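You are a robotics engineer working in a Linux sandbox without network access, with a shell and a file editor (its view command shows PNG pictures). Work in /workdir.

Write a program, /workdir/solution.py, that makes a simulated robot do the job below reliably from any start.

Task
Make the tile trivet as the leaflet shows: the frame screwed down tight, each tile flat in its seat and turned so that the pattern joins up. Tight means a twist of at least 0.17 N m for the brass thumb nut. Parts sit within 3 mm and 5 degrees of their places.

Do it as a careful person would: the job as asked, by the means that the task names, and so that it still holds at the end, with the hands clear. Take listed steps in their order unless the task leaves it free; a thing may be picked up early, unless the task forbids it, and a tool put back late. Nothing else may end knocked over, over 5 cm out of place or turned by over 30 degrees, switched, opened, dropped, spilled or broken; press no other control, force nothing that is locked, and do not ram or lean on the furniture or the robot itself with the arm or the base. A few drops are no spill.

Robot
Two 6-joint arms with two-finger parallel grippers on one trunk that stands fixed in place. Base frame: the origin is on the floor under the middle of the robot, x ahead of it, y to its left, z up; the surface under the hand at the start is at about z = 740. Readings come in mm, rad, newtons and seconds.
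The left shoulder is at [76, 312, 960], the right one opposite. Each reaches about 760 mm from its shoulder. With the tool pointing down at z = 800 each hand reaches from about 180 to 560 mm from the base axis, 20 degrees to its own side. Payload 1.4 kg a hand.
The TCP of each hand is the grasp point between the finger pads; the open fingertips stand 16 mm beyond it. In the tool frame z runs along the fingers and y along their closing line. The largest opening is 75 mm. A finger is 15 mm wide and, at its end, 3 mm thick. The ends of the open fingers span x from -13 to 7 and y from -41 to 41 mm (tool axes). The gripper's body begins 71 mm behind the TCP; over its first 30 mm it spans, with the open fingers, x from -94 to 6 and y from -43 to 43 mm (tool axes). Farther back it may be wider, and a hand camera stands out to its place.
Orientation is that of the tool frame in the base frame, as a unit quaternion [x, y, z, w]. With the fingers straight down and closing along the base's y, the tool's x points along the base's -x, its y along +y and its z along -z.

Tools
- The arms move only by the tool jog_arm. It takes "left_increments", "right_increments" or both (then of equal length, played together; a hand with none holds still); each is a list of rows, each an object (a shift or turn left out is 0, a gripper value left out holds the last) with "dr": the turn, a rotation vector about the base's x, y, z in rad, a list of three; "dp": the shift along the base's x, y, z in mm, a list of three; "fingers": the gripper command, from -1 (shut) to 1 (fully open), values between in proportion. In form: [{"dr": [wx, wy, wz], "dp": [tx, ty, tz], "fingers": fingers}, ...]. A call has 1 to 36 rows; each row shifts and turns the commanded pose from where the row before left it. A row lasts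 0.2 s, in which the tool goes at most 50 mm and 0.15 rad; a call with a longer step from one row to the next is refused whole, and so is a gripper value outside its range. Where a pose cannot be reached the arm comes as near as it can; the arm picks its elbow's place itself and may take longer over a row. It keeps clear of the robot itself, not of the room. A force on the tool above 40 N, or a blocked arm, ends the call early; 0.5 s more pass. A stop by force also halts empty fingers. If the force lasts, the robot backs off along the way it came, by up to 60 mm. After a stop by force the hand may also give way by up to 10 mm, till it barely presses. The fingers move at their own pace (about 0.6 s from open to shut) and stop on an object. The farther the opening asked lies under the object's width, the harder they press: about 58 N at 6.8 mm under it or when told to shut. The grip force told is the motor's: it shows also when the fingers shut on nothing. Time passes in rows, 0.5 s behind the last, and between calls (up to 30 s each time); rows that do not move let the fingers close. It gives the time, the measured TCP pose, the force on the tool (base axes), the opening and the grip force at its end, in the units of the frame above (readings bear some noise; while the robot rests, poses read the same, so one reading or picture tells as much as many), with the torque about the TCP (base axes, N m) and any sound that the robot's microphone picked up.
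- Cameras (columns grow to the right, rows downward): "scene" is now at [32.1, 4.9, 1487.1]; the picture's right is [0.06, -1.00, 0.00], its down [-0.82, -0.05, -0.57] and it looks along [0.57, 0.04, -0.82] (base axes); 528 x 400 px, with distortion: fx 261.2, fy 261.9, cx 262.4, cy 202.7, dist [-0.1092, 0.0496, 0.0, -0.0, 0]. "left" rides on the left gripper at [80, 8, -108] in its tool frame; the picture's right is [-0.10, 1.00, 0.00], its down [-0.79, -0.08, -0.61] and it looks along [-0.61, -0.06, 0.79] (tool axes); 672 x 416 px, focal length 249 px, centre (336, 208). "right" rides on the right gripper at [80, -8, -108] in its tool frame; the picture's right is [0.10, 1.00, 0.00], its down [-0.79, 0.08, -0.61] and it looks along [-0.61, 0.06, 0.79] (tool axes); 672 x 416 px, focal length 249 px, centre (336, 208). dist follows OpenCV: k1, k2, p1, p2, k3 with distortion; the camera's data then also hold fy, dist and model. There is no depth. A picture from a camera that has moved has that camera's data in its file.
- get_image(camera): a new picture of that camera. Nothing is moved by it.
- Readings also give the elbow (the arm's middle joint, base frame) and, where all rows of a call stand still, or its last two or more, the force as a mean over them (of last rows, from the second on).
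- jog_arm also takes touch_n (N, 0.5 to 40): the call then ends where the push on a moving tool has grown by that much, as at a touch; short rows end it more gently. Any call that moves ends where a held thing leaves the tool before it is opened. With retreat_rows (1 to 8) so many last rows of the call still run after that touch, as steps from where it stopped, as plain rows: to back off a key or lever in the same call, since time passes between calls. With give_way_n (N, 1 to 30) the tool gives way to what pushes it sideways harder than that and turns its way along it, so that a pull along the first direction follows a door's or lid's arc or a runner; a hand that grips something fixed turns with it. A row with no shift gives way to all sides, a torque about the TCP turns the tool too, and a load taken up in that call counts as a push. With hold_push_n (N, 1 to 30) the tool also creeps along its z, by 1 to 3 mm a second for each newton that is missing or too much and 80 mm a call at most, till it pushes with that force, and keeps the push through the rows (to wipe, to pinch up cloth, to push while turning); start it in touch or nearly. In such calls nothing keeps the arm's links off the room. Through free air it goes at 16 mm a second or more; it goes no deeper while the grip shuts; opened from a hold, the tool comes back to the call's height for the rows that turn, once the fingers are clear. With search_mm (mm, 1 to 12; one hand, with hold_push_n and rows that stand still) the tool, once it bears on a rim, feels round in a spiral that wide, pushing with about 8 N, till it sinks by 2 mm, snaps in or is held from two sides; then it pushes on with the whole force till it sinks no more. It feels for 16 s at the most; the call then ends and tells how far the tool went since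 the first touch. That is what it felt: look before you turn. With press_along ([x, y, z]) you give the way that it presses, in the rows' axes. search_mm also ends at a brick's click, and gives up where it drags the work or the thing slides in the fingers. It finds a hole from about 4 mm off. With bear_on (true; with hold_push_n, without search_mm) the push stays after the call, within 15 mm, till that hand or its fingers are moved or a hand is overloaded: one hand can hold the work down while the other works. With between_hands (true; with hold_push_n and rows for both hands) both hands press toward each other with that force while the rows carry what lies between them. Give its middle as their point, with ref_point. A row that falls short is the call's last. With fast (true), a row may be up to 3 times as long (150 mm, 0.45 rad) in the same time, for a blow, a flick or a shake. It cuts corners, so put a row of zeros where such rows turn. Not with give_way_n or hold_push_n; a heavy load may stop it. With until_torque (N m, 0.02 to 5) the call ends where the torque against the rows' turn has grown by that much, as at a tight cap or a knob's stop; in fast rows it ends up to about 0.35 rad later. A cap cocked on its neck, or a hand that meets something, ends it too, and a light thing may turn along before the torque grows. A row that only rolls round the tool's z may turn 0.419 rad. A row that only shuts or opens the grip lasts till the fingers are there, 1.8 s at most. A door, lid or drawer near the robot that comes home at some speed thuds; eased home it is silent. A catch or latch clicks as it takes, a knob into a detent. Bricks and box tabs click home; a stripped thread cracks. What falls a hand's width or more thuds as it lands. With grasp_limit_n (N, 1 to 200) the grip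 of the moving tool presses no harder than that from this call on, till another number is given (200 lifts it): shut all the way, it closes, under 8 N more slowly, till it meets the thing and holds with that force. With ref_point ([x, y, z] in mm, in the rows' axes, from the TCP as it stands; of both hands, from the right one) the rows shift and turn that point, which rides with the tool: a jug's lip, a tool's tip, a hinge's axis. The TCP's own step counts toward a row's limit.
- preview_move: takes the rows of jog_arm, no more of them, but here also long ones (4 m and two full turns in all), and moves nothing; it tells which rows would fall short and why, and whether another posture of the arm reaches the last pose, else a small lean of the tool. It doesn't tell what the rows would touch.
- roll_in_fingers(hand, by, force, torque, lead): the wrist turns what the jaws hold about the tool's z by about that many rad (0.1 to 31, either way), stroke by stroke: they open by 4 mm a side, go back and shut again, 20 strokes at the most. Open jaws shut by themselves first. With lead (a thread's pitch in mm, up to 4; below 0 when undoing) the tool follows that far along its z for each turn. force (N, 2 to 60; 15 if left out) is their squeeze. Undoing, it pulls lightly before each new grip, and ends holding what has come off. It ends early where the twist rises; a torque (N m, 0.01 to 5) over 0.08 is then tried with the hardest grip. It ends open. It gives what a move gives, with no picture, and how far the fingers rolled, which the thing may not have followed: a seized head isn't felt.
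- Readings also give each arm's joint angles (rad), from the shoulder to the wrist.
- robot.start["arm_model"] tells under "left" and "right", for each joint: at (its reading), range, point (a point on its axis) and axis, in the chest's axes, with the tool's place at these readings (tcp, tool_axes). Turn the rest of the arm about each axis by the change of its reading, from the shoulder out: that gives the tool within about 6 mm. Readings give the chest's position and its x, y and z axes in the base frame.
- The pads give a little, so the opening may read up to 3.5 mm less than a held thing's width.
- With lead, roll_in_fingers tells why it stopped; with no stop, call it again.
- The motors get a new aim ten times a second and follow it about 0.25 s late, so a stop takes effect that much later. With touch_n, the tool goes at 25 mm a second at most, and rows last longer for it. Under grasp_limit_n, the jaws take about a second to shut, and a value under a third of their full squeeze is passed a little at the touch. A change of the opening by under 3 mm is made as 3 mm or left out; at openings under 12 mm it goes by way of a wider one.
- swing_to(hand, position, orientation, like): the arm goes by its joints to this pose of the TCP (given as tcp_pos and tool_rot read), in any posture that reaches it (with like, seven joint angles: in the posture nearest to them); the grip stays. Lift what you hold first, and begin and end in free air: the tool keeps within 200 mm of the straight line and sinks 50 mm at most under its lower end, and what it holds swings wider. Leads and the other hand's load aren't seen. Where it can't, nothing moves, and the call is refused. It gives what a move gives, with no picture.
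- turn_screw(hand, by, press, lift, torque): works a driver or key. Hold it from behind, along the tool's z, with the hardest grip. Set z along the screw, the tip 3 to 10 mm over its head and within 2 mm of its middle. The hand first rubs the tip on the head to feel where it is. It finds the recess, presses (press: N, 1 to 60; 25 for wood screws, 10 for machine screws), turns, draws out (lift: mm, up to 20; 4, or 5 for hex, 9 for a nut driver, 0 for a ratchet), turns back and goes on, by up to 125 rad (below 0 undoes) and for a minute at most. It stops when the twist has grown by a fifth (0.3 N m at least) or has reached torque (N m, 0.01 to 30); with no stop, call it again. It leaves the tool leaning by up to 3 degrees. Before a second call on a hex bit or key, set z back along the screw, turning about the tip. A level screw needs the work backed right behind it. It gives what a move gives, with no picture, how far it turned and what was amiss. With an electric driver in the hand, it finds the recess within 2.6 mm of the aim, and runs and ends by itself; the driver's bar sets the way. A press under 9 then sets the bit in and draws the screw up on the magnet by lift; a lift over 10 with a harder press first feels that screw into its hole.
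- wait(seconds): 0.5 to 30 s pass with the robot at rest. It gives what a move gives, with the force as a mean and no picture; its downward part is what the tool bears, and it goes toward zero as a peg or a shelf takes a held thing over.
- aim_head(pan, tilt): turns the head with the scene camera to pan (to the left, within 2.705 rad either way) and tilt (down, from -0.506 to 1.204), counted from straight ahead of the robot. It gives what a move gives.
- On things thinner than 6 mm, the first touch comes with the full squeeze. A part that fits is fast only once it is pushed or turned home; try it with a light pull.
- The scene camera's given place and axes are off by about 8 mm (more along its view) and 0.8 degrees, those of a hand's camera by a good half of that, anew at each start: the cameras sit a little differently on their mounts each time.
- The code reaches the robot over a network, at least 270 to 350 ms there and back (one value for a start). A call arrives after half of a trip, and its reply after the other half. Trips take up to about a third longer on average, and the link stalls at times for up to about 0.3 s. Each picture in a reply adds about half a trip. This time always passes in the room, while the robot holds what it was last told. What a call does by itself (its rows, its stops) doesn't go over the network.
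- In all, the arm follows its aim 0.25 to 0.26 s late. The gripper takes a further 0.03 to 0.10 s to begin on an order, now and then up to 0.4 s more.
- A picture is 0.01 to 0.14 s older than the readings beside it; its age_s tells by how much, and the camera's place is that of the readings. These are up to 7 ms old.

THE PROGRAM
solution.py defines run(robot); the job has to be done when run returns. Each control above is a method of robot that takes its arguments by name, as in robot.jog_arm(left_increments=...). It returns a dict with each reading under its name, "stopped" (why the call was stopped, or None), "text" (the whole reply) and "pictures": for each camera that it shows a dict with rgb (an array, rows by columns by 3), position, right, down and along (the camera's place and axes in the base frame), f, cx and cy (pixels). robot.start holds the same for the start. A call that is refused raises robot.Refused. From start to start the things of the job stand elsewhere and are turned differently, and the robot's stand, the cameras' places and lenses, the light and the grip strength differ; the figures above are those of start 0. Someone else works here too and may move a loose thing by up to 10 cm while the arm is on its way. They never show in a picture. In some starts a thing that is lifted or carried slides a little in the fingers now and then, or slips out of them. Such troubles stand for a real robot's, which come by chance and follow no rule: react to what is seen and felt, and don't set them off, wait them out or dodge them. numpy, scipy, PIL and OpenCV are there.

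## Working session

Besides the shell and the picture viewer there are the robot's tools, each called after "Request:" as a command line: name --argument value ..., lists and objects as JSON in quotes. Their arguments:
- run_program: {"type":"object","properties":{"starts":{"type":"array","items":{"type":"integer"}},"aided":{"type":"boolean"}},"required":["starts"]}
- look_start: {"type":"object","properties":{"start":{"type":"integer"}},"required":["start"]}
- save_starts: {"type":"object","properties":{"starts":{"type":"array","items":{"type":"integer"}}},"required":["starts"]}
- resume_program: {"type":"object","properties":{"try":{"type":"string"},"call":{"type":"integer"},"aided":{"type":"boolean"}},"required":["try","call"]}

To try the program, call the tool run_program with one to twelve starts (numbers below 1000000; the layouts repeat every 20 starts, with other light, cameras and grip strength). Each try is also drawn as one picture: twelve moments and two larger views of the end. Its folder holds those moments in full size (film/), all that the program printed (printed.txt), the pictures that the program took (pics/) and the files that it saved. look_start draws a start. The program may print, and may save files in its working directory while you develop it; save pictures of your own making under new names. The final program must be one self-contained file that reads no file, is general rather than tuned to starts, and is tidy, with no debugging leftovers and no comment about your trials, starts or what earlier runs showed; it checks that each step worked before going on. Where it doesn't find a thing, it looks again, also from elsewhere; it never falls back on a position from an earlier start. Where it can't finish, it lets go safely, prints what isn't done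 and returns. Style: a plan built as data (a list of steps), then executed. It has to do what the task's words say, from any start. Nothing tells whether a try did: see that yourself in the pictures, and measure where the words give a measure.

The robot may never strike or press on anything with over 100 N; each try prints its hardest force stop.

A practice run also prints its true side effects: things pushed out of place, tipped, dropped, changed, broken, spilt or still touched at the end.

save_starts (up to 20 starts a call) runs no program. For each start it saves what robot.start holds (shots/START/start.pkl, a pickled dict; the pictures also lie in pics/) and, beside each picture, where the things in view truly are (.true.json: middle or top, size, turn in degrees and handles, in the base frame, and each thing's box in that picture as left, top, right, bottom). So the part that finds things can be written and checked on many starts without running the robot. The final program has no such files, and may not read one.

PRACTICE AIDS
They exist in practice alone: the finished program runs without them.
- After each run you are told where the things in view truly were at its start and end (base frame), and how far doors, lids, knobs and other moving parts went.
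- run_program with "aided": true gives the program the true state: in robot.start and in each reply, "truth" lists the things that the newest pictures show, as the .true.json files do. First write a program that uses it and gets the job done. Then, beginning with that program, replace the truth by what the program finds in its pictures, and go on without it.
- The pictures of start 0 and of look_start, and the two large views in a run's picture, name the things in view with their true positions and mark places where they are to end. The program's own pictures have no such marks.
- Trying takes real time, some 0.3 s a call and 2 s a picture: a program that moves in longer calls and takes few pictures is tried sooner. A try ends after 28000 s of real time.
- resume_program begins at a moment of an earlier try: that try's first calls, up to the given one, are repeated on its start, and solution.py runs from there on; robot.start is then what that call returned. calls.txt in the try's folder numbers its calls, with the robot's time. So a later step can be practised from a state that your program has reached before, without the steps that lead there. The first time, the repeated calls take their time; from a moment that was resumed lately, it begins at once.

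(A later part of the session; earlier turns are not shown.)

```bash
cd /workdir && cat src/d_models.py src/e_spot.py src/f_hand.py
```

```text
# ---------------------------------------------------------------- what the things look like (mm)

PLYWOOD, RIB, STEEL = (222, 200, 150), (200, 195, 190), (185, 185, 195)
PINE, WALNUT, BRASS, RUBBER = (215, 170, 110), (118, 74, 64), (140, 100, 25), (35, 32, 32)
WHITE, YELLOW, BLUE = (230, 230, 228), (225, 185, 35), (45, 70, 160)
GREEN, RED, CLAY = (65, 135, 80), (185, 65, 45), (135, 65, 40)

TABLE_Z, MAT_Z, BOARD_Z = 740.0, 748.0, 757.0
BOARD_HALF, PITCH, RIB_HEIGHT = 103.0, 53.2, 2.8
STUD, STUD_HEIGHT = 91.0, 21.0
MAT_X, MAT_Y = (-121, 200), (-444, 444)  # from the base's middle, as are the two battens of the rack
BATTENS_X, BATTENS_Y, BATTEN_TOP = ((-55, -45), (45, 55)), (-354, -150), 755.0
WALL_Y = 585.0  # the wall at the table's left end, less some room
SIGNS = list(itertools.product((-1, 1), repeat=2))


def board_faces():
    """The base in its jig, with the origin in the middle of its top."""
    half, low = BOARD_HALF, MAT_Z - BOARD_Z
    faces = box((-half, half), (-half, half), (low, 0), PLYWOOD, side_shade=0.5)
    for s in (-1, 1):
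        across, along = (s * PITCH / 2 - 0.9, s * PITCH / 2 + 0.9), (-71.5, 71.5)
        faces += box(across, along, (0, RIB_HEIGHT), RIB, side_shade=0.4)
        faces += box(along, across, (0, RIB_HEIGHT), RIB, side_shade=0.4)
        faces += box((-14, 14), (s * half, s * (half + 9.5)), (low, low + 6), PINE)
    for a, b in SIGNS:
        faces += lathe(a * STUD, b * STUD, [(2.9, 0), (2.9, STUD_HEIGHT - 1.5), (2.1, STUD_HEIGHT)], STEEL, 12, side_shade=0.8)
        faces += box((a * half, a * (half + 9.5)), (b * 46, b * 74), (low, low + 6), PINE)
    return faces


def rail_faces(colour, lap):
    faces = box((-78.35, 78.35), (-12, 12), (-5.1, 5.3), colour)
    for s in (-1, 1):
        faces += box((s * 78.35, s * BOARD_HALF), (-12, 12), lap, colour)
        faces.append(Face(circle(s * STUD, 0, lap[1] + 0.05, 3.6), np.array([0, 0, 1.0]), np.float32(colour) * 0.3))
    return faces


def nut_faces():
    faces = lathe(0, 0, [(11.75, -3), (11.75, 7.2), (11, 8)], BRASS, 24, side_shade=1)
    faces += lathe(0, 0, [(7.4, -8), (7.4, -3)], BRASS, side_shade=1)
    for face in faces:
        if face.normal[2] < -0.99:
            face.colour = face.colour * np.float32([0.95, 0.75, 0.6])
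    return faces + [Face(circle(0, 0, -8.05, 3.1), np.array([0, 0, -1.0]), np.float32(RUBBER))]


def tile_glaze(name, per_mm=8):
    """A tile's pattern as a bitmap, and where that lies. Outward is +x, for a corner tile +x +y."""
    image = np.zeros((52 * per_mm, 52 * per_mm, 3), np.uint8)

    def fill(outline, colour, drawn_round):
        points = [np.int32(np.rint(((outline[:, :2] + 26) * per_mm - 0.5) * 16))]
        cv2.fillPoly(image, points, colour, cv2.LINE_AA, 4)
        if drawn_round:
            cv2.polylines(image, points, True, (90, 80, 60), 1, cv2.LINE_AA, 4)

    def disc(centre, radius, colour, drawn_round=False):
        fill(circle(*centre, 0, radius, 180), colour, drawn_round)

    def leaf(centre, angle, first, last, width, colour):
        t = np.linspace(0, 1, 40)
        half = np.c_[first + (last - first) * t, width * np.sin(np.pi * t), 0 * t]
        fill(apply(shift(*centre) @ turn(z=angle), np.r_[half, half[::-1] * [1, -1, 1]]), colour, True)

    if name == "middle tile":
        image[:] = WHITE
        disc((0, 0), 24.6, GREEN)
        for quarter in np.arange(4) * np.pi / 2:
            leaf((0, 0), quarter, 3.5, 22.1, 4.2, WHITE)
            leaf((0, 0), quarter + np.pi / 4, 5, 17.7, 2.55, WHITE)
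        disc((0, 0), 4.5, YELLOW)
    else:
        hub = (-52, -52 if name == "corner tile" else 0)
        image[:] = BLUE
        for radius, colour in ((74.9, WHITE), (71.3, YELLOW), (32.7, WHITE)):
            disc(hub, radius, colour, radius < 74)
        if name == "edge tile":
            leaf((0, 0), 0, -18.8, 17.1, 8.2, WHITE)
            disc((8.5, 0), 3.9, RED)
        else:
            leaf(hub, np.pi / 4, 36.7, 73.1, 12, BLUE)
            leaf(hub, np.pi / 4, 78.2, 107.2, 5.8, WHITE)
    return image, shift(0.5 / per_mm - 26, 0.5 / per_mm - 26, 6) @ np.diag([1 / per_mm, 1 / per_mm, 1, 1])


def tile_faces(name):
    cut = 1.5 if name == "middle tile" else 0
    corners = {(a * x, b * y, z) for a, b in SIGNS for x, y in ((25, 25 - cut), (25 - cut, 25)) for z in (-5.55, 6)}
    return hull_faces(sorted(corners), CLAY, texture=tile_glaze(name))


def finger_points(opening):
    """For each finger the corners of its lower and of its upper half, in the tool's frame."""
    sections = [(16, -5, 0, 1.92, 1.92), (-12.9, -31.5, 0.73, 3, 7.36), (-57, -69.4, 2.85, 10, 25.76)]
    rings = [np.array([[far, inner, z], [far, thin, z], [6, thick, z], [6, inner, z]]) for z, far, inner, thin, thick in sections]
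    return [(np.r_[a, b] + [0, opening / 2, 0]) * [1, s, 1] for s in (-1, 1) for a, b in zip(rings, rings[1:])]


def finger_faces(opening):
    return [face for points in finger_points(opening) for face in hull_faces(points, RUBBER, side_shade=1)]


@dataclass(eq=False)
class Kind:
    """A kind of part, with the origin in its middle; it looks the same when turned by period."""
    name: str
    size: tuple
    period: float
    faces: list
    count: int


LIGHT_RAIL = Kind("light rail", (206, 24, 11), np.pi, rail_faces(PINE, (-5.1, 0)), 2)
DARK_RAIL = Kind("dark rail", (206, 24, 11), np.pi, rail_faces(WALNUT, (0.1, 5.3)), 2)
NUT = Kind("thumb nut", (24, 24, 16), 15 * DEG, nut_faces(), 4)
MIDDLE_TILE = Kind("middle tile", (50, 50, 12), np.pi / 2, tile_faces("middle tile"), 1)
EDGE_TILE = Kind("edge tile", (50, 50, 12), 2 * np.pi, tile_faces("edge tile"), 4)
CORNER_TILE = Kind("corner tile", (50, 50, 12), 2 * np.pi, tile_faces("corner tile"), 4)
RAILS, TILES = (LIGHT_RAIL, DARK_RAIL), (MIDDLE_TILE, EDGE_TILE, CORNER_TILE)
BOARD = Kind("base", (206, 206, 0), 0, board_faces(), 1)

# ---------------------------------------------------------------- finding things anywhere in a picture

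SURROUND = (160, 150, 140)  # between the mat's grey and the table's wood


def tones(rgb, blur):
    return opponent(np.log(rgb + 25), blur) * np.float32([0.7, 1, 1.5])


def from_above(view, camera, z, low, high, step):
    """The picture laid out on the level z: x runs down the rows, y along the columns."""
    x, y = (np.arange(a, b, step) for a, b in zip(low, high))
    points = apply(inv(camera), np.stack(np.broadcast_arrays(x[:, None], y, z), -1))
    pixels = view.project(points).astype(np.float32)
    clear = cv2.remap(view.clear.astype(np.uint8), pixels, None, cv2.INTER_NEAREST) * (points[..., 2] > 20)
    return cv2.remap(view.rgb, pixels, None, cv2.INTER_LINEAR), clear > 0


@functools.cache
def templates(kind, step, border=6.0):
    """A thing from straight above at many turns: turn, tones, its own mask and that with a border."""
    reach = int((np.hypot(*kind.size[:2]) / 2 + 2 * border) / step)
    height, size = 5000.0, 2 * reach + 1
    K = np.array([[height / step, 0, reach], [0, height / step, reach], [0, 0, 1]])
    camera = pose((0, 0, height), [[0, 1, 0], [1, 0, 0], [0, 0, -1]])
    view = View(None, K, camera, np.ones((size, size), bool))
    angles = np.arange(0, kind.period - 1e-6, (4 if kind in RAILS else 15) * DEG)
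    made = []
    for angle in np.arange(-20, 21, 4) * DEG if kind is BOARD else angles:
        drawn, _, owner = render(view, [(inv(camera) @ turn(z=angle), kind.faces)], 3, SURROUND)
        outside = cv2.distanceTransform((owner[1::3, 1::3] < 0).astype(np.uint8), cv2.DIST_L2, 3) * step
        made.append((angle, tones(drawn, 1.1), np.float32(outside == 0), np.float32(outside <= border)))
    return made


def spot(view, camera, kind, z, low, high, count):
    """The likeliest places of a thing whose top is near the level z, as (score, pose) pairs."""
    step = 4.0 if kind is BOARD else 3.0 if kind in RAILS else 2.0
    rgb, clear = from_above(view, camera, z, low, high, step)
    seen = tones(rgb, 0.7)
    channels = cv2.split(seen)
    squares, hidden = (seen ** 2).sum(2), 1 - clear.astype(np.float32)
    best, best_angle = np.zeros((2,) + clear.shape, np.float32)

    def total(image, kernel):
        return cv2.filter2D(image, -1, kernel, borderType=cv2.BORDER_REPLICATE)

    for angle, model, body, mask in templates(kind, step):
        area = mask.sum()
        pattern = (model - (model * mask[..., None]).sum((0, 1)) / area) * mask[..., None]
        own = (pattern ** 2).sum()
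        dot = sum(total(a, b) for a, b in zip(channels, cv2.split(pattern)))
        power = total(squares, mask) - (total(seen, mask) ** 2).sum(2) / area
        hue = (total(seen, body) - (model * body[..., None]).sum((0, 1)) * np.float32([1, 0.88, 0.7])) / body.sum()
        score = dot / np.sqrt(own * (np.maximum(power, 0) + 0.15 * own))
        score *= np.exp(-((hue / np.float32([0.8, 0.4, 0.4])) ** 2).sum(2)) * (1 - total(hidden, mask) / area)
        best_angle[score > best] = angle
        best = np.maximum(best, score)
    found = []
    for _ in range(count):
        row, col = np.unravel_index(best.argmax(), best.shape)
        T = shift(low[0] + row * step, low[1] + col * step, z - kind.size[2] / 2) @ turn(z=best_angle[row, col])
        found.append((float(best[row, col]), T))
        cv2.circle(best, (int(col), int(row)), int(0.9 * kind.size[1] / step), 0.0, -1)
    return found

# ---------------------------------------------------------------- a hand with its camera

SAFE_Z = 805.0  # clear of everything on the bench
BULK = np.array([[83, 0, -112, 18], [-44, 0, -95, 62], [-44, 0, -166, 55], [-44, 0, -230, 55]])  # camera, body, wrist: x, y, z, radius
PARKING = {"left": 400.0, "right": -490.0}  # y at which a hand waits, out of the scene camera's view
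BODY_ROW = 270  # from this row on a hand's picture shows the gripper's body
COARSE, FINE = ((2, 6), (1, 5), (1, 3)), ((1, 4), (1, 3))


@functools.lru_cache(16)
def hand_points(opening):
    """Points on the fingers' lower edges and balls for the rest of the hand, with their radii."""
    z = np.array([16, 13, 10, 6, 2, -4, -12.9])
    share = (16 - z) / 28.9
    near = np.c_[6 + 0 * z, 1.92 + 5.44 * share, z]
    far = np.c_[-5 - 26.5 * share, 1.92 + 1.1 * share, z]
    outer = np.r_[near, far, [[0.5, 1.92, 16], [6, 16, -35], [6, 26, -57], [-69, 10, -57]]]
    one = np.r_[outer, outer[:15] * [1, 0, 1]] + [0, opening / 2, 0]
    return np.r_[one, one * [1, -1, 1], BULK[:, :3]], np.r_[np.zeros(2 * len(one)), BULK[:, 3]]


@functools.cache
def surface_of(kind):
    """Points along a part's edges."""
    if kind is NUT:
        return np.r_[circle(0, 0, -8, 7.4), circle(0, 0, -3, 11), circle(0, 0, 8, 11)]
    along = np.linspace(-0.5, 0.5, kind.size[0] // 5)
    edges = [(t, s) for t in along for s in (-0.5, 0.5)] + [(s, t) for t in np.linspace(-0.5, 0.5, 10) for s in (-0.5, 0.5)]
    return np.array([(x, y, z) for x, y in edges for z in (-0.5, 0.5)]) * kind.size


def prior_in(frame, mm, degrees):
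    """The information on a pose that is known so well along and about the axes of a frame."""
    weight = tolerance(frame, mm, degrees)
    return weight.T @ weight


class Hand(Arm):
    """An arm that sees: it knows where its camera sits and where the part in its fingers is."""

    def __init__(self, robot, name):
        super().__init__(robot, name)
        self.mount = inv(forward(name, self.q)) @ make_view(robot.start["pictures"][name]).camera
        self.parking = PARKING[name]
        self.sightings = []  # (joints, fit of the base)
        self.board = None  # the base's pose as last seen from about here
        self.held, self.hold = None, None  # the part, and its pose in the tool's frame

    def picture(self):
        view = make_view(self.robot.get_image(camera=self.name)["pictures"][self.name])
        view.camera = self.tool @ self.mount
        view.clear[BODY_ROW:] = False
        return view

    def look(self):
        """A picture with the fingers masked out."""
        view = self.picture()
        fingers = np.zeros(view.clear.shape, np.uint8)
        for points in finger_points(self.opening):
            outline = cv2.convexHull(np.float32(view.project(apply(inv(self.mount), points))))
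            cv2.fillConvexPoly(fingers, np.int32(np.rint(outline)), 1)
        view.clear &= cv2.dilate(fingers, np.ones((3, 3))) == 0
        return view

    def find_mount(self):
        """Finds the camera's true place from where it sees the open fingers."""
        view, faces = self.picture(), finger_faces(self.opening)
        nominal = inv(self.mount)
        found = fit(view, search(view, nominal, faces, 24, 2), faces, loose_prior(5, 0.5), COARSE, expected=nominal)
        if found.agree < 0.6:
            raise Trouble(f"the {self.name} camera does not show the fingers clearly")
        self.mount = inv(found.T)

    def calibrate(self, board):
        """Fits the arm's own errors to the sightings of the base."""
        spread = np.r_[np.full(6, 0.03), 0.02, 0.02, 20, 20, 4, np.full(3, 0.004)]
        slack = np.diag(np.r_[np.full(3, 1.0), np.full(3, 0.003)] ** 2)
        weights = [np.linalg.cholesky(np.linalg.inv(found.cov + slack)).T for _, found in self.sightings]

        def mount_for(c):
            return pose(TIP) @ turn(*c[11:]) @ pose(-TIP) @ self.mount

        def errors(x):
            c = x * spread
            return np.concatenate([x] + [weight @ gap(inv(self.true_pose(q, c[:11]) @ mount_for(c)) @ board, found.T)
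                                         for weight, (q, found) in zip(weights, self.sightings)])

        best = least_squares(errors, np.zeros(14), loss="soft_l1", f_scale=2).x * spread
        self.calibration = best[:11]
        return mount_for(best)

    def lowest(self, T):
        """The height of the lowest point of the hand and its load at a tool pose."""
        points, radii = hand_points(self.opening)
        heights = apply(T, points)[:, 2] - radii
        if self.held:
            heights = np.r_[heights, apply(T @ self.hold, surface_of(self.held.kind))[:, 2]]
        return heights.min()

    def raised(self, T):
        return shift(z=max(0.0, SAFE_Z - self.lowest(T))) @ T

    def reach(self, goal, opening=None, step=12.0):
        self.follow(self.line(self.tool, goal, step), opening)

    def travel(self, goal, opening=None):
        """Up, across above everything on the bench, and down to the goal."""
        start, self.board = self.tool, None
        above_start, above_goal = self.raised(start), self.raised(goal)
        first, last = self.joints_for(above_start), self.joints_for(above_goal)
        count = int(max(np.abs(last - first) / [0.07, 0.07, 0.07, 0.12, 0.12, 0.12])) + 2
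        shares = (1 - np.cos(np.linspace(0, np.pi, count + 1)[1:])) / 4 + np.linspace(0, 0.5, count + 1)[1:]
        across = [self.joints_for(self.raised(self.true_pose(first + (last - first) * share))) for share in shares]
        up = self.line(start, above_start, 20) if above_start[2, 3] > start[2, 3] else []
        down = self.line(above_goal, goal, 15) if above_goal[2, 3] > goal[2, 3] else []
        self.follow(up + across + down, opening, len(up))

    def park(self):
        goal = hand_pose((240, self.parking, 985), 0.3 * SIDE[self.name], 15 * DEG)
        if norm(gap(goal, self.tool)[:3]) > 25:
            self.travel(goal, None if self.held else FULL_OPENING)
```

```bash
cd /workdir && cat src/g_route.py src/h_plan.py src/k_run.py
```

```text
# ---------------------------------------------------------------- choosing hands, grips and routes


@dataclass(eq=False)
class Part:
    """A part and its pose as last seen; seat is where it has been fitted, astray that it may lie on others."""
    kind: Kind
    T: np.ndarray
    seat: object = None
    failures: int = 0
    astray: bool = False


@dataclass
class Gate:
    """A narrow place on the way into a seat: its offset in the base's axes, and the error that it allows."""
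    x: float
    y: float
    height: float
    room: float

    def over(self, place):
        return shift(self.x, self.y, self.height) @ place


@dataclass(eq=False)
class Seat:
    """Where a part belongs, in the base's frame; stop is the height down to which it merely slides."""
    name: str
    kind: Kind
    T: np.ndarray
    gates: list
    stop: float = 0.0


@dataclass(eq=False)
class Grip:
    """The tool's pose in a part's frame; a rough grip is not square and only good for fetching."""
    tool: np.ndarray
    width: float
    cost: float
    rough: bool = False

    @property
    def opening(self):
        return min(self.width + 14, FULL_OPENING)


@functools.cache
def grips_for(kind):
    """The ways to hold a part, leaving out those that its symmetry repeats."""
    made = []

    def add(azimuth, lean, back, height, cost=0.0, rough=False):
        tip = (-back - 6 * max(0, 1 - lean / 45), 0, height - kind.size[2] / 2)
        tool = turn(z=azimuth * DEG) @ hand_pose(tip, 0, lean * DEG)
        made.append(Grip(tool, 68.0 if rough else kind.size[1], cost + ((lean - 12) / 25) ** 2, rough))

    if kind in RAILS:
        for lean, back in itertools.product((10, 22, 34, 44), (27, 42, 60)):
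            add(0, lean, back, 2.6, (back / 50) ** 2)
    elif kind is NUT:
        for lean in (0, 12, 24, 33, 40, 44, 48):
            add(0, lean, 0, 5.5)
        for angle in (-37, -49, -70, -135, -156, 100, 127):  # from all round, for a nut that has fallen over
            made.append(Grip(shift(z=2.5) @ turn(y=-angle * DEG) @ FINGERS_DOWN @ shift(-1.5, 0, -11.5), kind.size[1], 1.0, True))
        for azimuth, lean in itertools.product((-90, 90), (12, 33, 44)):  # by its two ends
            tool = turn(y=np.pi / 2) @ turn(z=azimuth * DEG) @ hand_pose((lean / 7.5 - 6, 0, -5), 0, lean * DEG)
            made.append(Grip(tool, kind.size[2], 2.0, True))
    else:
        for azimuth in range(0, round(kind.period / DEG), 90):
            for lean, back, height in itertools.product((0, 12, 24, 33, 40, 46), (0, 10), (4.5, 7.5)):
                add(azimuth, lean, back, height, back / 8 + (height > 5) * 0.7)
            for skew, lean, back in itertools.product((0, 15, 30, 45, 60, 75), (40, 49), (8, 19)):
                add(azimuth + skew, lean, back, 4, 3 + back / 8, rough=True)
    return made


class Obstacles:
    """Boxes, given as (pose, half sizes), that a hand has to stay clear of."""

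    def __init__(self, boxes):
        self.inverse = np.array([inv(T) for T, _ in boxes])
        self.half = np.array([half for _, half in boxes], float)

    def distances(self, points):
        local = np.einsum("nij,pj->npi", self.inverse[:, :3, :3], points) + self.inverse[:, None, :3, 3]
        beyond = np.abs(local) - self.half[:, None]
        return (np.linalg.norm(np.maximum(beyond, 0), axis=2) + np.minimum(beyond.max(2), 0)).min(0)

    def clearance(self, tool, opening):
        points, radii = hand_points(opening)
        return (self.distances(apply(tool, points)) - radii).min()


def fixture_boxes(board):
    def block(xs, ys, top):
        return board @ shift(np.mean(xs), np.mean(ys), top - BOARD_Z - 50), (np.ptp(xs) / 2, np.ptp(ys) / 2, 50)

    whole, half, jig = (-1000, 1000), (-BOARD_HALF, BOARD_HALF), (-BOARD_HALF - 10, BOARD_HALF + 10)
    boxes = [block(whole, whole, TABLE_Z), block(MAT_X, MAT_Y, MAT_Z), block(half, half, BOARD_Z),
             block(jig, (-74, 74), MAT_Z + 6), block((-14, 14), jig, MAT_Z + 6)]
    for a, b in SIGNS:
        boxes.append(block((a * STUD - 4, a * STUD + 4), (b * STUD - 4, b * STUD + 4), BOARD_Z + STUD_HEIGHT))
    wall = (board @ shift(y=WALL_Y + 500), (1000, 500, 1000))
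    return boxes + [block(xs, BATTENS_Y, BATTEN_TOP) for xs in BATTENS_X] + [wall]


def part_box(part):
    margin = 0 if part.seat else 2.5
    return part.T, np.array(part.kind.size) / 2 + [margin, margin, margin / 2]


def reach_cost(hand, tool):
    """Nothing in a comfortable posture, more near the joints' ends, infinite beyond them."""
    margin, elbow = hand.margin(tool), hand.joints_for(tool)[2]
    return np.inf if margin < 0.01 else 3 * max(0.0, 1 - margin / 0.3) ** 2 + 4 * max(0.0, (1 - elbow) / 0.4) ** 2


def on_side(T):
    return abs(T[2, 2]) < 0.6


def twins(kind, T):
    """The poses in which a part looks the same; of a nut on its side only those with a level y axis."""
    return [T @ turn(z=angle) for angle in np.arange(0, 2 * np.pi - 1e-6, np.pi if on_side(T) else kind.period)]


def tipped(kind):
    """How a part may be tipped as it enters, with the cost: a rail can go on its studs a little aslant."""
    angles = [0] + [s * a for a in range(4, 21, 2) for s in (1, -1)] if kind is LIGHT_RAIL else [0]
    return [(shift(z=-5.5) @ turn(x=angle * DEG) @ shift(z=5.5), (angle / 11) ** 2) for angle in angles]


def drop_height(obstacles, tool, grip):
    """How far above its seat a part has to be let go for the opening fingers to stay clear."""
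    return next((lift for lift in np.arange(0, 8, 0.5)
                 if obstacles.clearance(shift(z=lift) @ tool, grip.width + 5) > 0.7), np.inf)


def stroke_ends(hand, nut, tool):
    """How far the hand can swing about a nut's axis, its elbow well bent: back, and in the screwing sense."""
    def easy(angle):
        T = swung(nut, angle * DEG, tool)
        return hand.margin(T) > 0.12 and hand.joints_for(T)[2] > 0.78

    return [max(itertools.takewhile(lambda a: easy(sense * a), range(0, 101, 4)), default=0) * sense * DEG for sense in (1, -1)]


def screwing_grip(hands, stud):
    """The hand, and its pose in the middle of a stroke, that turn a nut in the longest easy strokes."""
    def worth(way):
        hand, tool = way
        return np.ptp(stroke_ends(hand, stud, tool)) - 0.3 * tilt_of(tool @ FINGERS_DOWN)

    return max(((hand, pose(stud[:3, 3]) @ turn(z=bearing(hand.name, stud[:, 3])) @ grip.tool)
                for hand in hands for grip in grips_for(NUT) if not grip.rough), key=worth)


@dataclass
class Options:
    """For each hand and grip the cost of holding a part at a place, and the part's pose that is meant."""
    cost: np.ndarray
    poses: dict


def options(hands, kind, T, obstacles, seated=False):
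    grips = grips_for(kind)
    found = Options(np.full((len(hands), len(grips)), np.inf), {})
    ways = itertools.product(enumerate(hands), enumerate(grips), twins(kind, T), tipped(kind)[:None if seated else 1])
    for (h, hand), (g, grip), place, (tip, cost) in ways:
        tool = place @ tip @ grip.tool
        if seated and grip.rough or np.cos(yaw_of(tool @ FINGERS_DOWN) - bearing(hand.name, tool[:, 3])) < -0.5:
            continue
        cost += reach_cost(hand, tool)
        if cost >= found.cost[h, g]:
            continue
        if not seated:
            clearance = obstacles.clearance(tool, grip.opening)
            cost += np.inf if clearance < 0.8 else max(0.0, 2.5 - clearance)
        elif kind is not NUT:
            cost += drop_height(obstacles, tool, grip) * 0.6
        cost += 0.1 * (1 - np.cos(yaw_of(tool @ FINGERS_DOWN) - bearing(hand.name, tool[:, 3])))
        if cost < found.cost[h, g]:
            found.cost[h, g], found.poses[h, g] = cost, place
    return found


@dataclass
class Move:
    """One carry: take the part at start, and bring it to end, which may be its seat."""
    cost: float
    hand: Hand = None
    grip: Grip = None
    start: np.ndarray = None
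    end: np.ndarray = None
    final: bool = False


def cheapest(kind, ways):
    return (ways.cost + [grip.cost for grip in grips_for(kind)]).min()


def best_move(hands, kind, here, there):
    grips = grips_for(kind)
    total = here.cost + there.cost + [grip.cost for grip in grips] + 3
    h, g = np.unravel_index(total.argmin(), total.shape)
    if not np.isfinite(total[h, g]):
        return Move(np.inf)
    return Move(total[h, g], hands[h], grips[g], here.poses[h, g], there.poses[h, g])


def first_move(hands, kind, here, seat, stops):
    """The first carry of the cheapest way to a seat, with up to two changes of grip on the table."""
    direct = best_move(hands, kind, here, seat)
    direct.final = True
    if direct.cost < 9:
        return direct
    stops = stops()
    last = [best_move(hands, kind, stop, seat).cost for stop in stops]
    moves = [direct]
    for stop, rest in zip(stops, last):
        move = best_move(hands, kind, here, stop)
        move.cost += min([rest] + [best_move(hands, kind, stop, other).cost + cost for other, cost in zip(stops, last)])
        moves.append(move)
    return min(moves, key=lambda move: move.cost)

# ---------------------------------------------------------------- the seats

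RAIL_TOP, LAP, THREAD = 11.0, 5.5, 5.5  # heights: the frame, its half laps, a nut that only sits on its thread


def rail_seat(name, x, y):
    """Light rails lie near and far, dark ones left and right; a dark one passes the laps best a little outward."""
    if x:
        return Seat(name, LIGHT_RAIL, shift(x * STUD, 0, LAP) @ turn(z=np.pi / 2), [Gate(0, 0, STUD_HEIGHT, 0.7)])
    return Seat(name, DARK_RAIL, shift(0, y * STUD, LAP), [Gate(0, 0, STUD_HEIGHT - LAP, 0.7), Gate(0, 0.4 * y, LAP, 0.9)])


def nut_seat(name, x, y):
    return Seat(name, NUT, shift(x * STUD, y * STUD, RAIL_TOP + 8), [Gate(0, 0, STUD_HEIGHT - RAIL_TOP - 0.7, 0.7)], THREAD)


def tile_seat(name, x, y):
    """An outer tile has to go between the frame and its neighbours before it gets to the ribs."""
    kind = TILES[abs(x) + abs(y)]
    outward = np.arctan2(y, x) - (np.pi / 4 if kind is CORNER_TILE else 0)
    gates = [Gate(-1.2 * x, -1.2 * y, kind.size[2], 1.0)] if x or y else []
    return Seat(name, kind, shift(x * PITCH, y * PITCH, kind.size[2] / 2) @ turn(z=outward), gates)


RAIL_SEATS = [rail_seat("far rail", 1, 0), rail_seat("near rail", -1, 0), rail_seat("left rail", 0, 1), rail_seat("right rail", 0, -1)]
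NUT_SEATS = [nut_seat("far left nut", 1, 1), nut_seat("far right nut", 1, -1),
             nut_seat("near left nut", -1, 1), nut_seat("near right nut", -1, -1)]
TILE_SEATS = [tile_seat("middle tile", 0, 0),
              tile_seat("far tile", 1, 0), tile_seat("left tile", 0, 1), tile_seat("right tile", 0, -1), tile_seat("near tile", -1, 0),
              tile_seat("far left tile", 1, 1), tile_seat("far right tile", 1, -1),
              tile_seat("near left tile", -1, 1), tile_seat("near right tile", -1, -1)]
SEATS = RAIL_SEATS + NUT_SEATS + TILE_SEATS

# ---------------------------------------------------------------- the plan

ATTEMPTS = 6


@dataclass
class Step:
    words: str
    action: object
    arguments: tuple = ()


def make_plan(job):
    """The leaflet's steps in their order, after getting to know the bench."""
    plan = [Step("raise the hands", job.free_hands), Step("find the base", job.find_board)]
    plan += [Step(f"calibrate the {hand.name} hand", job.calibrate, (hand,)) for hand in job.hands]
    plan += [Step("fetch what lies behind the base", job.fetch_from_behind)]
    plan += [Step(f"put on the {seat.name}", job.install, (seat,)) for seat in RAIL_SEATS]
    for seat in NUT_SEATS:
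        plan += [Step(f"put on the {seat.name}", job.install, (seat,)), Step(f"tighten the {seat.name}", job.tighten, (seat,))]
    plan += [Step(f"lay the {seat.name}", job.install, (seat,)) for seat in TILE_SEATS]
    return plan + [Step("check that the tiles lie flat", job.review)]


def carry_out(job, step):
    """Does a step, starting it afresh with free hands where it goes wrong; tells whether it is done."""
    for attempt in range(ATTEMPTS):
        try:
            if attempt:
                job.free_hands()
            step.action(*step.arguments)
            checkpoint(job, step.words)  # DEV
            return True
        except (Trouble, job.robot.Refused, np.linalg.LinAlgError, cv2.error) as trouble:
            log("TROUBLE", step.words, ":", trouble, "" if isinstance(trouble, Trouble) else traceback.format_exc())  # DEV
            print(f"Could not {step.words}: {trouble}.")
    return False


def execute(job, plan):
    done = len(list(itertools.takewhile(lambda step: carry_out(job, step), plan)))
    last_steps = [Step("let go", job.free_hands), Step("take the hands away", job.give_room, (None,))]
    left = plan[done:] + [step for step in last_steps if not carry_out(job, step)]
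    print("Not done: " + "; ".join(step.words for step in left) + "." if left else "The trivet is made.")


def run(robot):
    job = Assembler(robot)
    execute(job, make_plan(job))
```

```bash
cd /workdir && cat src/i_eyes.py
```

```text
# ---------------------------------------------------------------- keeping track of the bench

PARTS_LOW, PARTS_HIGH = np.array([190.0, -700.0]), np.array([790.0, 680.0])  # where loose parts are looked for
MAT_FACES = box(MAT_X, MAT_Y, (TABLE_Z - BOARD_Z, MAT_Z - BOARD_Z), MAT)
LEAST_SCORE = {MIDDLE_TILE: 0.2, EDGE_TILE: 0.2, CORNER_TILE: 0.3, LIGHT_RAIL: 0.3, DARK_RAIL: 0.3, NUT: 0.2}
VIEWPOINTS = ((0, 20, 80, 125), (0, 12, 0, 85), (50, 22, 4, 85), (45, 42, -6, 80), (0, 42, -30, 70), (-45, 42, -6, 80), (-50, 22, 4, 85))
SIDE_REST = 82 * DEG  # the tilt of a nut that has fallen over


def apart(a, b):
    return norm(a[:2, 3] - b[:2, 3])


def overlap(a, b):
    """Whether two parts are too close to lie side by side, seen from above."""
    def spine(part):
        reach = (part.kind.size[0] - part.kind.size[1]) / 2
        return apply(part.T, np.outer(np.linspace(-reach, reach, 19), [1, 0, 0]))[:, :2]

    nearest = np.linalg.norm(spine(a)[:, None] - spine(b), axis=2).min()
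    return nearest < 0.42 * (a.kind.size[1] + b.kind.size[1])


def clash(new, known):
    """Whether something that looks like a part is rather a known part, seen again or mistaken."""
    if not overlap(new, known):
        return False
    if not (new.astray or known.astray):
        return True
    if new.kind in RAILS and known.kind in RAILS:
        return abs(wrap(yaw_of(new.T) - yaw_of(known.T), np.pi)) < 8 * DEG
    if new.kind is NUT:
        return known.kind not in RAILS
    return known.kind in TILES and apart(new.T, known.T) < 12


def best_fit(fits, enough=0.75):
    """The first of the fits that is good enough; a later one has to be clearly better to count."""
    best = None
    for found in fits:
        if best is None or found.agree > best.agree + 0.04:
            best = found
        if best.agree >= enough:
            break
    return best


class Bench:
    """What is known of the base and the parts, and the looking that keeps it up to date."""

    def __init__(self, robot):
        self.robot = robot
        self.hands = [Hand(robot, name) for name in SIDE]
        self.board, self.scene_camera = None, None
        self.parts, self.surveyed = [], False
        self.mistaken = []  # parts that a close look did not confirm

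    def loose(self, kind=None):
        return [part for part in self.parts if not part.seat and kind in (None, part.kind)]

    def fitted(self, without=None):
        return [part for part in self.parts if part.seat and part is not without]

    def obstacles(self, *without):
        return Obstacles(fixture_boxes(self.board) + [part_box(part) for part in self.parts if part not in without])

    def give_room(self, hand):
        for other in self.hands:
            if other is not hand:
                other.park()

    # ------------------------------------------------------------ from above

    def scene_view(self):
        self.give_room(None)
        return make_view(self.robot.get_image(camera="scene")["pictures"]["scene"])

    def find_board(self):
        """Finds the base from above; its known height then corrects the place of the scene camera."""
        for pan, tilt in (None, None), (0, 0.95), (0.3, 1.05), (-0.3, 1.05):
            if pan is not None:
                self.robot.aim_head(pan=pan, tilt=tilt)
            view = self.scene_view()
            score, T = spot(view, view.camera, BOARD, BOARD_Z, PARTS_LOW, PARTS_HIGH, 1)[0]
            if score > 0.4:
                break
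        else:
            raise Trouble("the base is not to be seen")
        expected = inv(view.camera) @ T
        found = fit(view, expected, BOARD.faces + MAT_FACES, prior_in(expected, (9, 9, 9), (0.8, 0.8, 3)), COARSE, background=WOOD)
        log("board", score, T[:3, 3], found.agree, (view.camera @ found.T)[:3, 3])  # DEV
        seen = view.camera @ found.T
        self.board = pose((*seen[:2, 3], BOARD_Z)) @ turn(z=yaw_of(seen))
        self.scene_camera = self.board @ inv(found.T)
        self.hands[0].parking = self.board[1, 3] + WALL_Y - 110

    def follow_board(self, view):
        """Takes note if the base has slid over the table with its mat."""
        expected = inv(view.camera) @ self.board
        faces = self.assembly() + MAT_FACES
        found = fit(view, expected, faces, prior_in(expected, (15, 15, 0.1), (0.02, 0.02, 3)), COARSE, background=WOOD)
        change = view.camera @ found.T @ inv(self.board)
        log("  board moved", show(gap(view.camera @ found.T, self.board)), round(found.agree, 2))  # DEV
        if found.agree > 0.5 and apart(change @ self.board, self.board) > 5:
            self.board = change @ self.board
            for part in self.fitted():
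                part.T = change @ part.T

    def add_parts(self, view, before):
        """Adds the likeliest of the missing parts in a picture; before is what was believed of them."""
        eye = view.camera[:3, 3]
        for kind, least in LEAST_SCORE.items():
            missing = kind.count - sum(part.kind is kind for part in self.parts)
            if not missing:
                continue
            top, ranked = MAT_Z + kind.size[2] + 7 * (kind in RAILS) - 2, []
            for score, T in spot(view, view.camera, kind, top, PARTS_LOW, PARTS_HIGH, 30):
                flat = self.lying_flat(kind, T)
                flat[:2, 3] += (T[:2, 3] - eye[:2]) * (T[2, 3] - flat[2, 3]) / (eye[2] - top)
                part = Part(kind, flat)
                former = min((old for old in before if old.kind is kind), key=lambda old: apart(old.T, flat), default=None)
                if former and apart(former.T, flat) < (150 if former.astray else 25):
                    part.failures, part.astray = former.failures, former.astray
                doubts = sum(old.kind is kind and apart(old.T, flat) < 15 for old in self.mistaken)
                if score > least and apply(inv(self.board), flat[:3, 3])[0] < MAT_X[1] + 5:
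                    ranked.append((score * 0.5 ** doubts * (0.8 if any(overlap(part, other) for other in self.parts) else 1), part))
            for score, part in sorted(ranked, key=lambda pair: -pair[0]):
                if missing and not any(clash(part, other) for other in self.parts):
                    self.parts.append(part)
                    missing -= 1
                    log("  found", kind.name, round(score, 2), part.T[:3, 3], round(yaw_of(part.T) / DEG), "astray" * part.astray)  # DEV

    def survey(self):
        """Looks over the table for the parts that are not fitted yet, and for missing ones with the hands too."""
        if self.surveyed:
            return
        view, before = self.scene_view(), self.loose()
        view.camera = self.scene_camera
        self.follow_board(view)
        self.parts = self.fitted()
        self.add_parts(view, before)
        for hand, aside in itertools.product(self.hands, (100, 400)):
            if len(self.parts) < len(SEATS):
                tip = (400, SIDE[hand.name] * aside, 900)
                self.give_room(hand)
                hand.travel(hand_pose(tip, bearing(hand.name, tip) / 2, 10 * DEG), FULL_OPENING)
                self.add_parts(hand.look(), before)
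        self.surveyed = True

    # ------------------------------------------------------------ from close by

    def overlook(self, hand, swing, lean, away, height):
        """A view of the whole base from before it, swung round and leaning by so many degrees."""
        toward = bearing(hand.name, self.board[:3, 3])
        for back in range(away, 200, 20):
            tip = apply(pose(self.board[:3, 3]) @ turn(z=toward), (-back, 0, height))
            goal = hand_pose(tip, toward + swing * DEG, lean * DEG)
            if hand.margin(goal) > 0.12:
                break
        self.give_room(hand)
        hand.travel(goal, FULL_OPENING)
        return hand.look()

    def calibrate(self, hand):
        """Shows a hand's camera the base from several sides and learns the arm's errors from that."""
        hand.find_mount()
        mount = hand.mount
        for swing, lean, away, height in VIEWPOINTS:
            view = self.overlook(hand, swing, lean, away, height)
            guess = search(view, inv(hand.tool @ mount) @ self.board, BOARD.faces, 64, 4, np.array([-4, 0, 4]) * DEG)
            found = fit(view, guess, BOARD.faces, loose_prior(20, 4), ((4, 5), (2, 6), (2, 4)) + FINE)
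            log("cal", hand.name, swing, lean, round(found.agree, 2), found.count, show(gap(hand.tool @ mount @ found.T, self.board)))  # DEV
            if found.agree > 0.7:
                hand.sightings.append((hand.q, found))
                mount = hand.calibrate(self.board)
        log("calibration", hand.calibration * np.r_[np.full(8, 1000), 1, 1, 1], show(gap(mount, hand.mount)))  # DEV
        if len(hand.sightings) < 4:
            raise Trouble(f"the {hand.name} camera does not show the base clearly")
        hand.mount = mount

    def assembly(self, without=None):
        """The faces of the base with the rails and tiles on it."""
        parts = [part for part in self.fitted(without) if part.kind is not NUT]
        return BOARD.faces + [face for part in parts for face in placed(inv(self.board) @ part.T, part.kind.faces)]

    def board_for(self, hand):
        return self.board if hand.board is None else hand.board

    def see_board(self, hand, view, loose=(), without=None):
        """The base's pose as this hand sees it now; loose are (pose, faces) pairs that lie in front of it."""
        expected, guess = inv(view.camera) @ self.board, inv(view.camera) @ self.board_for(hand)
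        faces = self.assembly(without)
        nuts = [(inv(self.board) @ part.T, NUT.faces) for part in self.fitted(without) if part.kind is NUT]

        def fitted_from(start, prior, passes):
            return fit(view, start, faces, prior, passes, loose, [(start @ T, shape) for T, shape in nuts], expected=expected, lowest=-2.5)

        found = fitted_from(guess, loose_prior(3, 0.5), COARSE)
        if found.agree < 0.55:
            log("  board again", round(found.agree, 2))  # DEV
            again = fitted_from(search(view, expected, faces, 24, 2), loose_prior(5, 1), ((4, 4),) + COARSE)
            found = max(found, again, key=lambda f: f.agree)
        trace(hand, view, "board", found)  # DEV
        if found.agree < 0.45:
            raise Trouble("the base is not where it was")
        hand.board = view.camera @ found.T
        return hand.board

    def see_part(self, hand, view, part, T, mm, degrees, passes=COARSE, shifted=False, depth=np.inf, shadowed=False):
        """Fits a part that is expected at T, so exactly along and about its axes, and in its distance.

        Shifted, it may be some way off; shadowed, a tile's lower edges are left out.
        """
        kind, guess, board = part.kind, inv(view.camera) @ T, inv(view.camera) @ self.board_for(hand)
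        others = [(board, BOARD.faces + MAT_FACES)]
        others += [(board @ inv(self.board) @ other.T, other.kind.faces) for other in self.fitted(part)]
        start = guess
        if shifted:
            spins = (0,) if kind is NUT else np.array([-1, 0, 1]) * (2 if kind in RAILS else 9) * DEG
            start = search(view, guess, kind.faces, 30, 2, spins)
        ray = np.r_[guess[:3, 3], 0, 0, 0] / norm(guess[:3, 3])
        prior = prior_in(guess, mm, degrees) + np.outer(ray, ray) / depth ** 2
        return fit(view, start, kind.faces, prior, passes, others, background=WOOD, expected=guess,
                   lowest=-3.5 if shadowed and kind in TILES else -np.inf)

    def see_held(self, hand, view, anew=False):
        """Measures how the held part lies in the fingers; a small part's distance is only doubted once it has shifted."""
        part, T = hand.held, hand.tool @ hand.hold
        sway = np.array([0.1, 0.1, 0.01] if part.kind is NUT else [1, 1, 1])
        found, steady = None, False
        if not anew and part.kind not in RAILS:
            found = self.see_part(hand, view, part, T, (1, 1, 1), 0.7 * sway, FINE, depth=0.02, shadowed=True)
            change = gap(view.camera @ found.T, T)
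            steady = found.agree > 0.3 and norm(change[:3]) < 0.8 and norm(change[3:]) < 1.5 * DEG
        if not steady or found.agree < 0.5:
            trials = (1.5, 2, FINE, False), (4, 6, COARSE, False), (6, 10, COARSE, True)
            free = best_fit(self.see_part(hand, view, part, T, [mm] * 3, degrees * sway, passes, shifted, shadowed=not anew)
                            for mm, degrees, passes, shifted in trials)
            log("  held anew" if anew else "  held free", round(free.agree, 2), found and round(found.agree, 2), show(gap(hand.mount @ free.T, hand.hold))) if found or anew else 0  # DEV
            if not steady or free.agree > found.agree + 0.1:
                found, steady = free, False
        trace(hand, view, "held", found)  # DEV
        if not steady and (found.agree < 0.45 or abs((hand.mount @ found.T)[1, 3] - hand.hold[1, 3]) > 5):
            raise Trouble(f"the {part.kind.name} is not to be seen in the fingers")
        hand.hold = hand.mount @ found.T

    def level_under(self, points):
        """The height of the table, the mat, the rack or the trivet at these points."""
        x, y, _ = apply(inv(self.board), points).T
        level = np.where((MAT_X[0] < x) & (x < MAT_X[1]) & (MAT_Y[0] < y) & (y < MAT_Y[1]), MAT_Z, TABLE_Z)
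        for low, high in BATTENS_X:
            level[(low < x) & (x < high) & (BATTENS_Y[0] < y) & (y < BATTENS_Y[1])] = BATTEN_TOP
        level[np.maximum(abs(x), abs(y)) < BOARD_HALF] = BOARD_Z
        for part in self.fitted():
            half = np.array(part.kind.size) / 2
            inside = (np.abs(apply(inv(part.T), points)[:, :2]) < half[:2]).all(1)
            level[inside] = np.maximum(level[inside], part.T[2, 3] + half[2])
        return level

    def resting(self, kind, T):
        """A loose part's pose, raised or lowered to where it touches what is under it."""
        points = apply(T, surface_of(kind))
        return shift(z=(self.level_under(points) - points[:, 2]).max()) @ T

    def lying_flat(self, kind, T):
        """The pose of a part at about T if it lies flat."""
        flat = pose(T[:3, 3]) @ turn(z=yaw_of(T))
        if kind in RAILS:
            return self.resting(kind, flat)
        return shift(z=self.level_under(T[None, :3, 3])[0] + kind.size[2] / 2 - T[2, 3]) @ flat

    def see_lying(self, hand, view, part, T):
        """Fits a loose part near T: as it was believed to lie or flat, if that explains the picture, else any way."""
        kind, flat = part.kind, self.lying_flat(part.kind, T)
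        sway = np.array([0.1, 0.1, 0.01] if kind is NUT else [1, 0.4, 1] if kind in RAILS else [1, 1, 1])

        def tried(start, ways=(False, True), level=False):
            mm, degrees = ((8, 8, 2.5), sway * (0.7, 0.7, 8)) if level else ((8, 8, 4), sway * 8)
            if on_side(start):
                mm, degrees = (3, 8, 8), (8, 1, 0.1)
            return (self.see_part(hand, view, part, start, mm, degrees, shifted=shifted) for shifted in ways)

        def toppled(azimuth, angle):
            return self.resting(kind, pose(T[:3, 3]) @ turn(z=azimuth) @ turn(y=-angle))

        believed = toppled(np.arctan2(-T[1, 2], -T[0, 2]), SIDE_REST) if on_side(T) else T
        trials = [tried(believed)] if tilt_of(T) > 3 * DEG or part.astray else []
        found = best_fit(itertools.chain(*trials, tried(flat, level=True), tried(flat)), 0.88)
        if found.agree > 0.85 or not (part.astray or kind is NUT):
            return found
        if kind is NUT:
            odd = [toppled(azimuth, SIDE_REST) for azimuth in np.arange(16) * np.pi / 8] + [toppled(0, np.pi)]
        else:
            odd = [self.resting(kind, flat @ turn(*(np.array(way) * sway * 16 * DEG)))
                   for way in ((0, 0, 0), (1, 0, 0), (-1, 0, 0), (0, 1, 0), (0, -1, 0))]
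        other = max((found for start in odd for found in tried(start, (True,))), key=lambda f: f.agree)
        log("  odd", round(found.agree, 2), round(other.agree, 2), round(tilt_of(view.camera @ other.T) / DEG))  # DEV
        return other if other.agree > found.agree + 0.08 else found

    def inspect(self, hand, part):
        """Looks at a loose part from close by, and round about if it is not there."""
        view, kind = hand.look(), part.kind
        found = self.see_lying(hand, view, part, part.T)
        if found.agree < 0.62:
            log("  part again", round(found.agree, 2))  # DEV
            middle = part.T[:3, 3]
            others = [other for other in self.parts if other is not part and (other.kind is kind or kind is NUT)]
            for score, T in spot(view, view.camera, kind, middle[2] + kind.size[2] / 2, middle[:2] - 170, middle[:2] + 170, 5):
                if score > 0.15 and not any(clash(Part(kind, T, astray=part.astray), other) for other in others):
                    found = best_fit((found, self.see_lying(hand, view, part, T)), 1)
        trace(hand, view, "part", found)  # DEV
        if found.agree < 0.55:
            self.mistaken.append(Part(kind, part.T))
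            raise Lost(f"the {kind.name} is not where it was")
        part.T = min(twins(kind, view.camera @ found.T), key=lambda T: norm(gap(T, part.T)[3:]))
```

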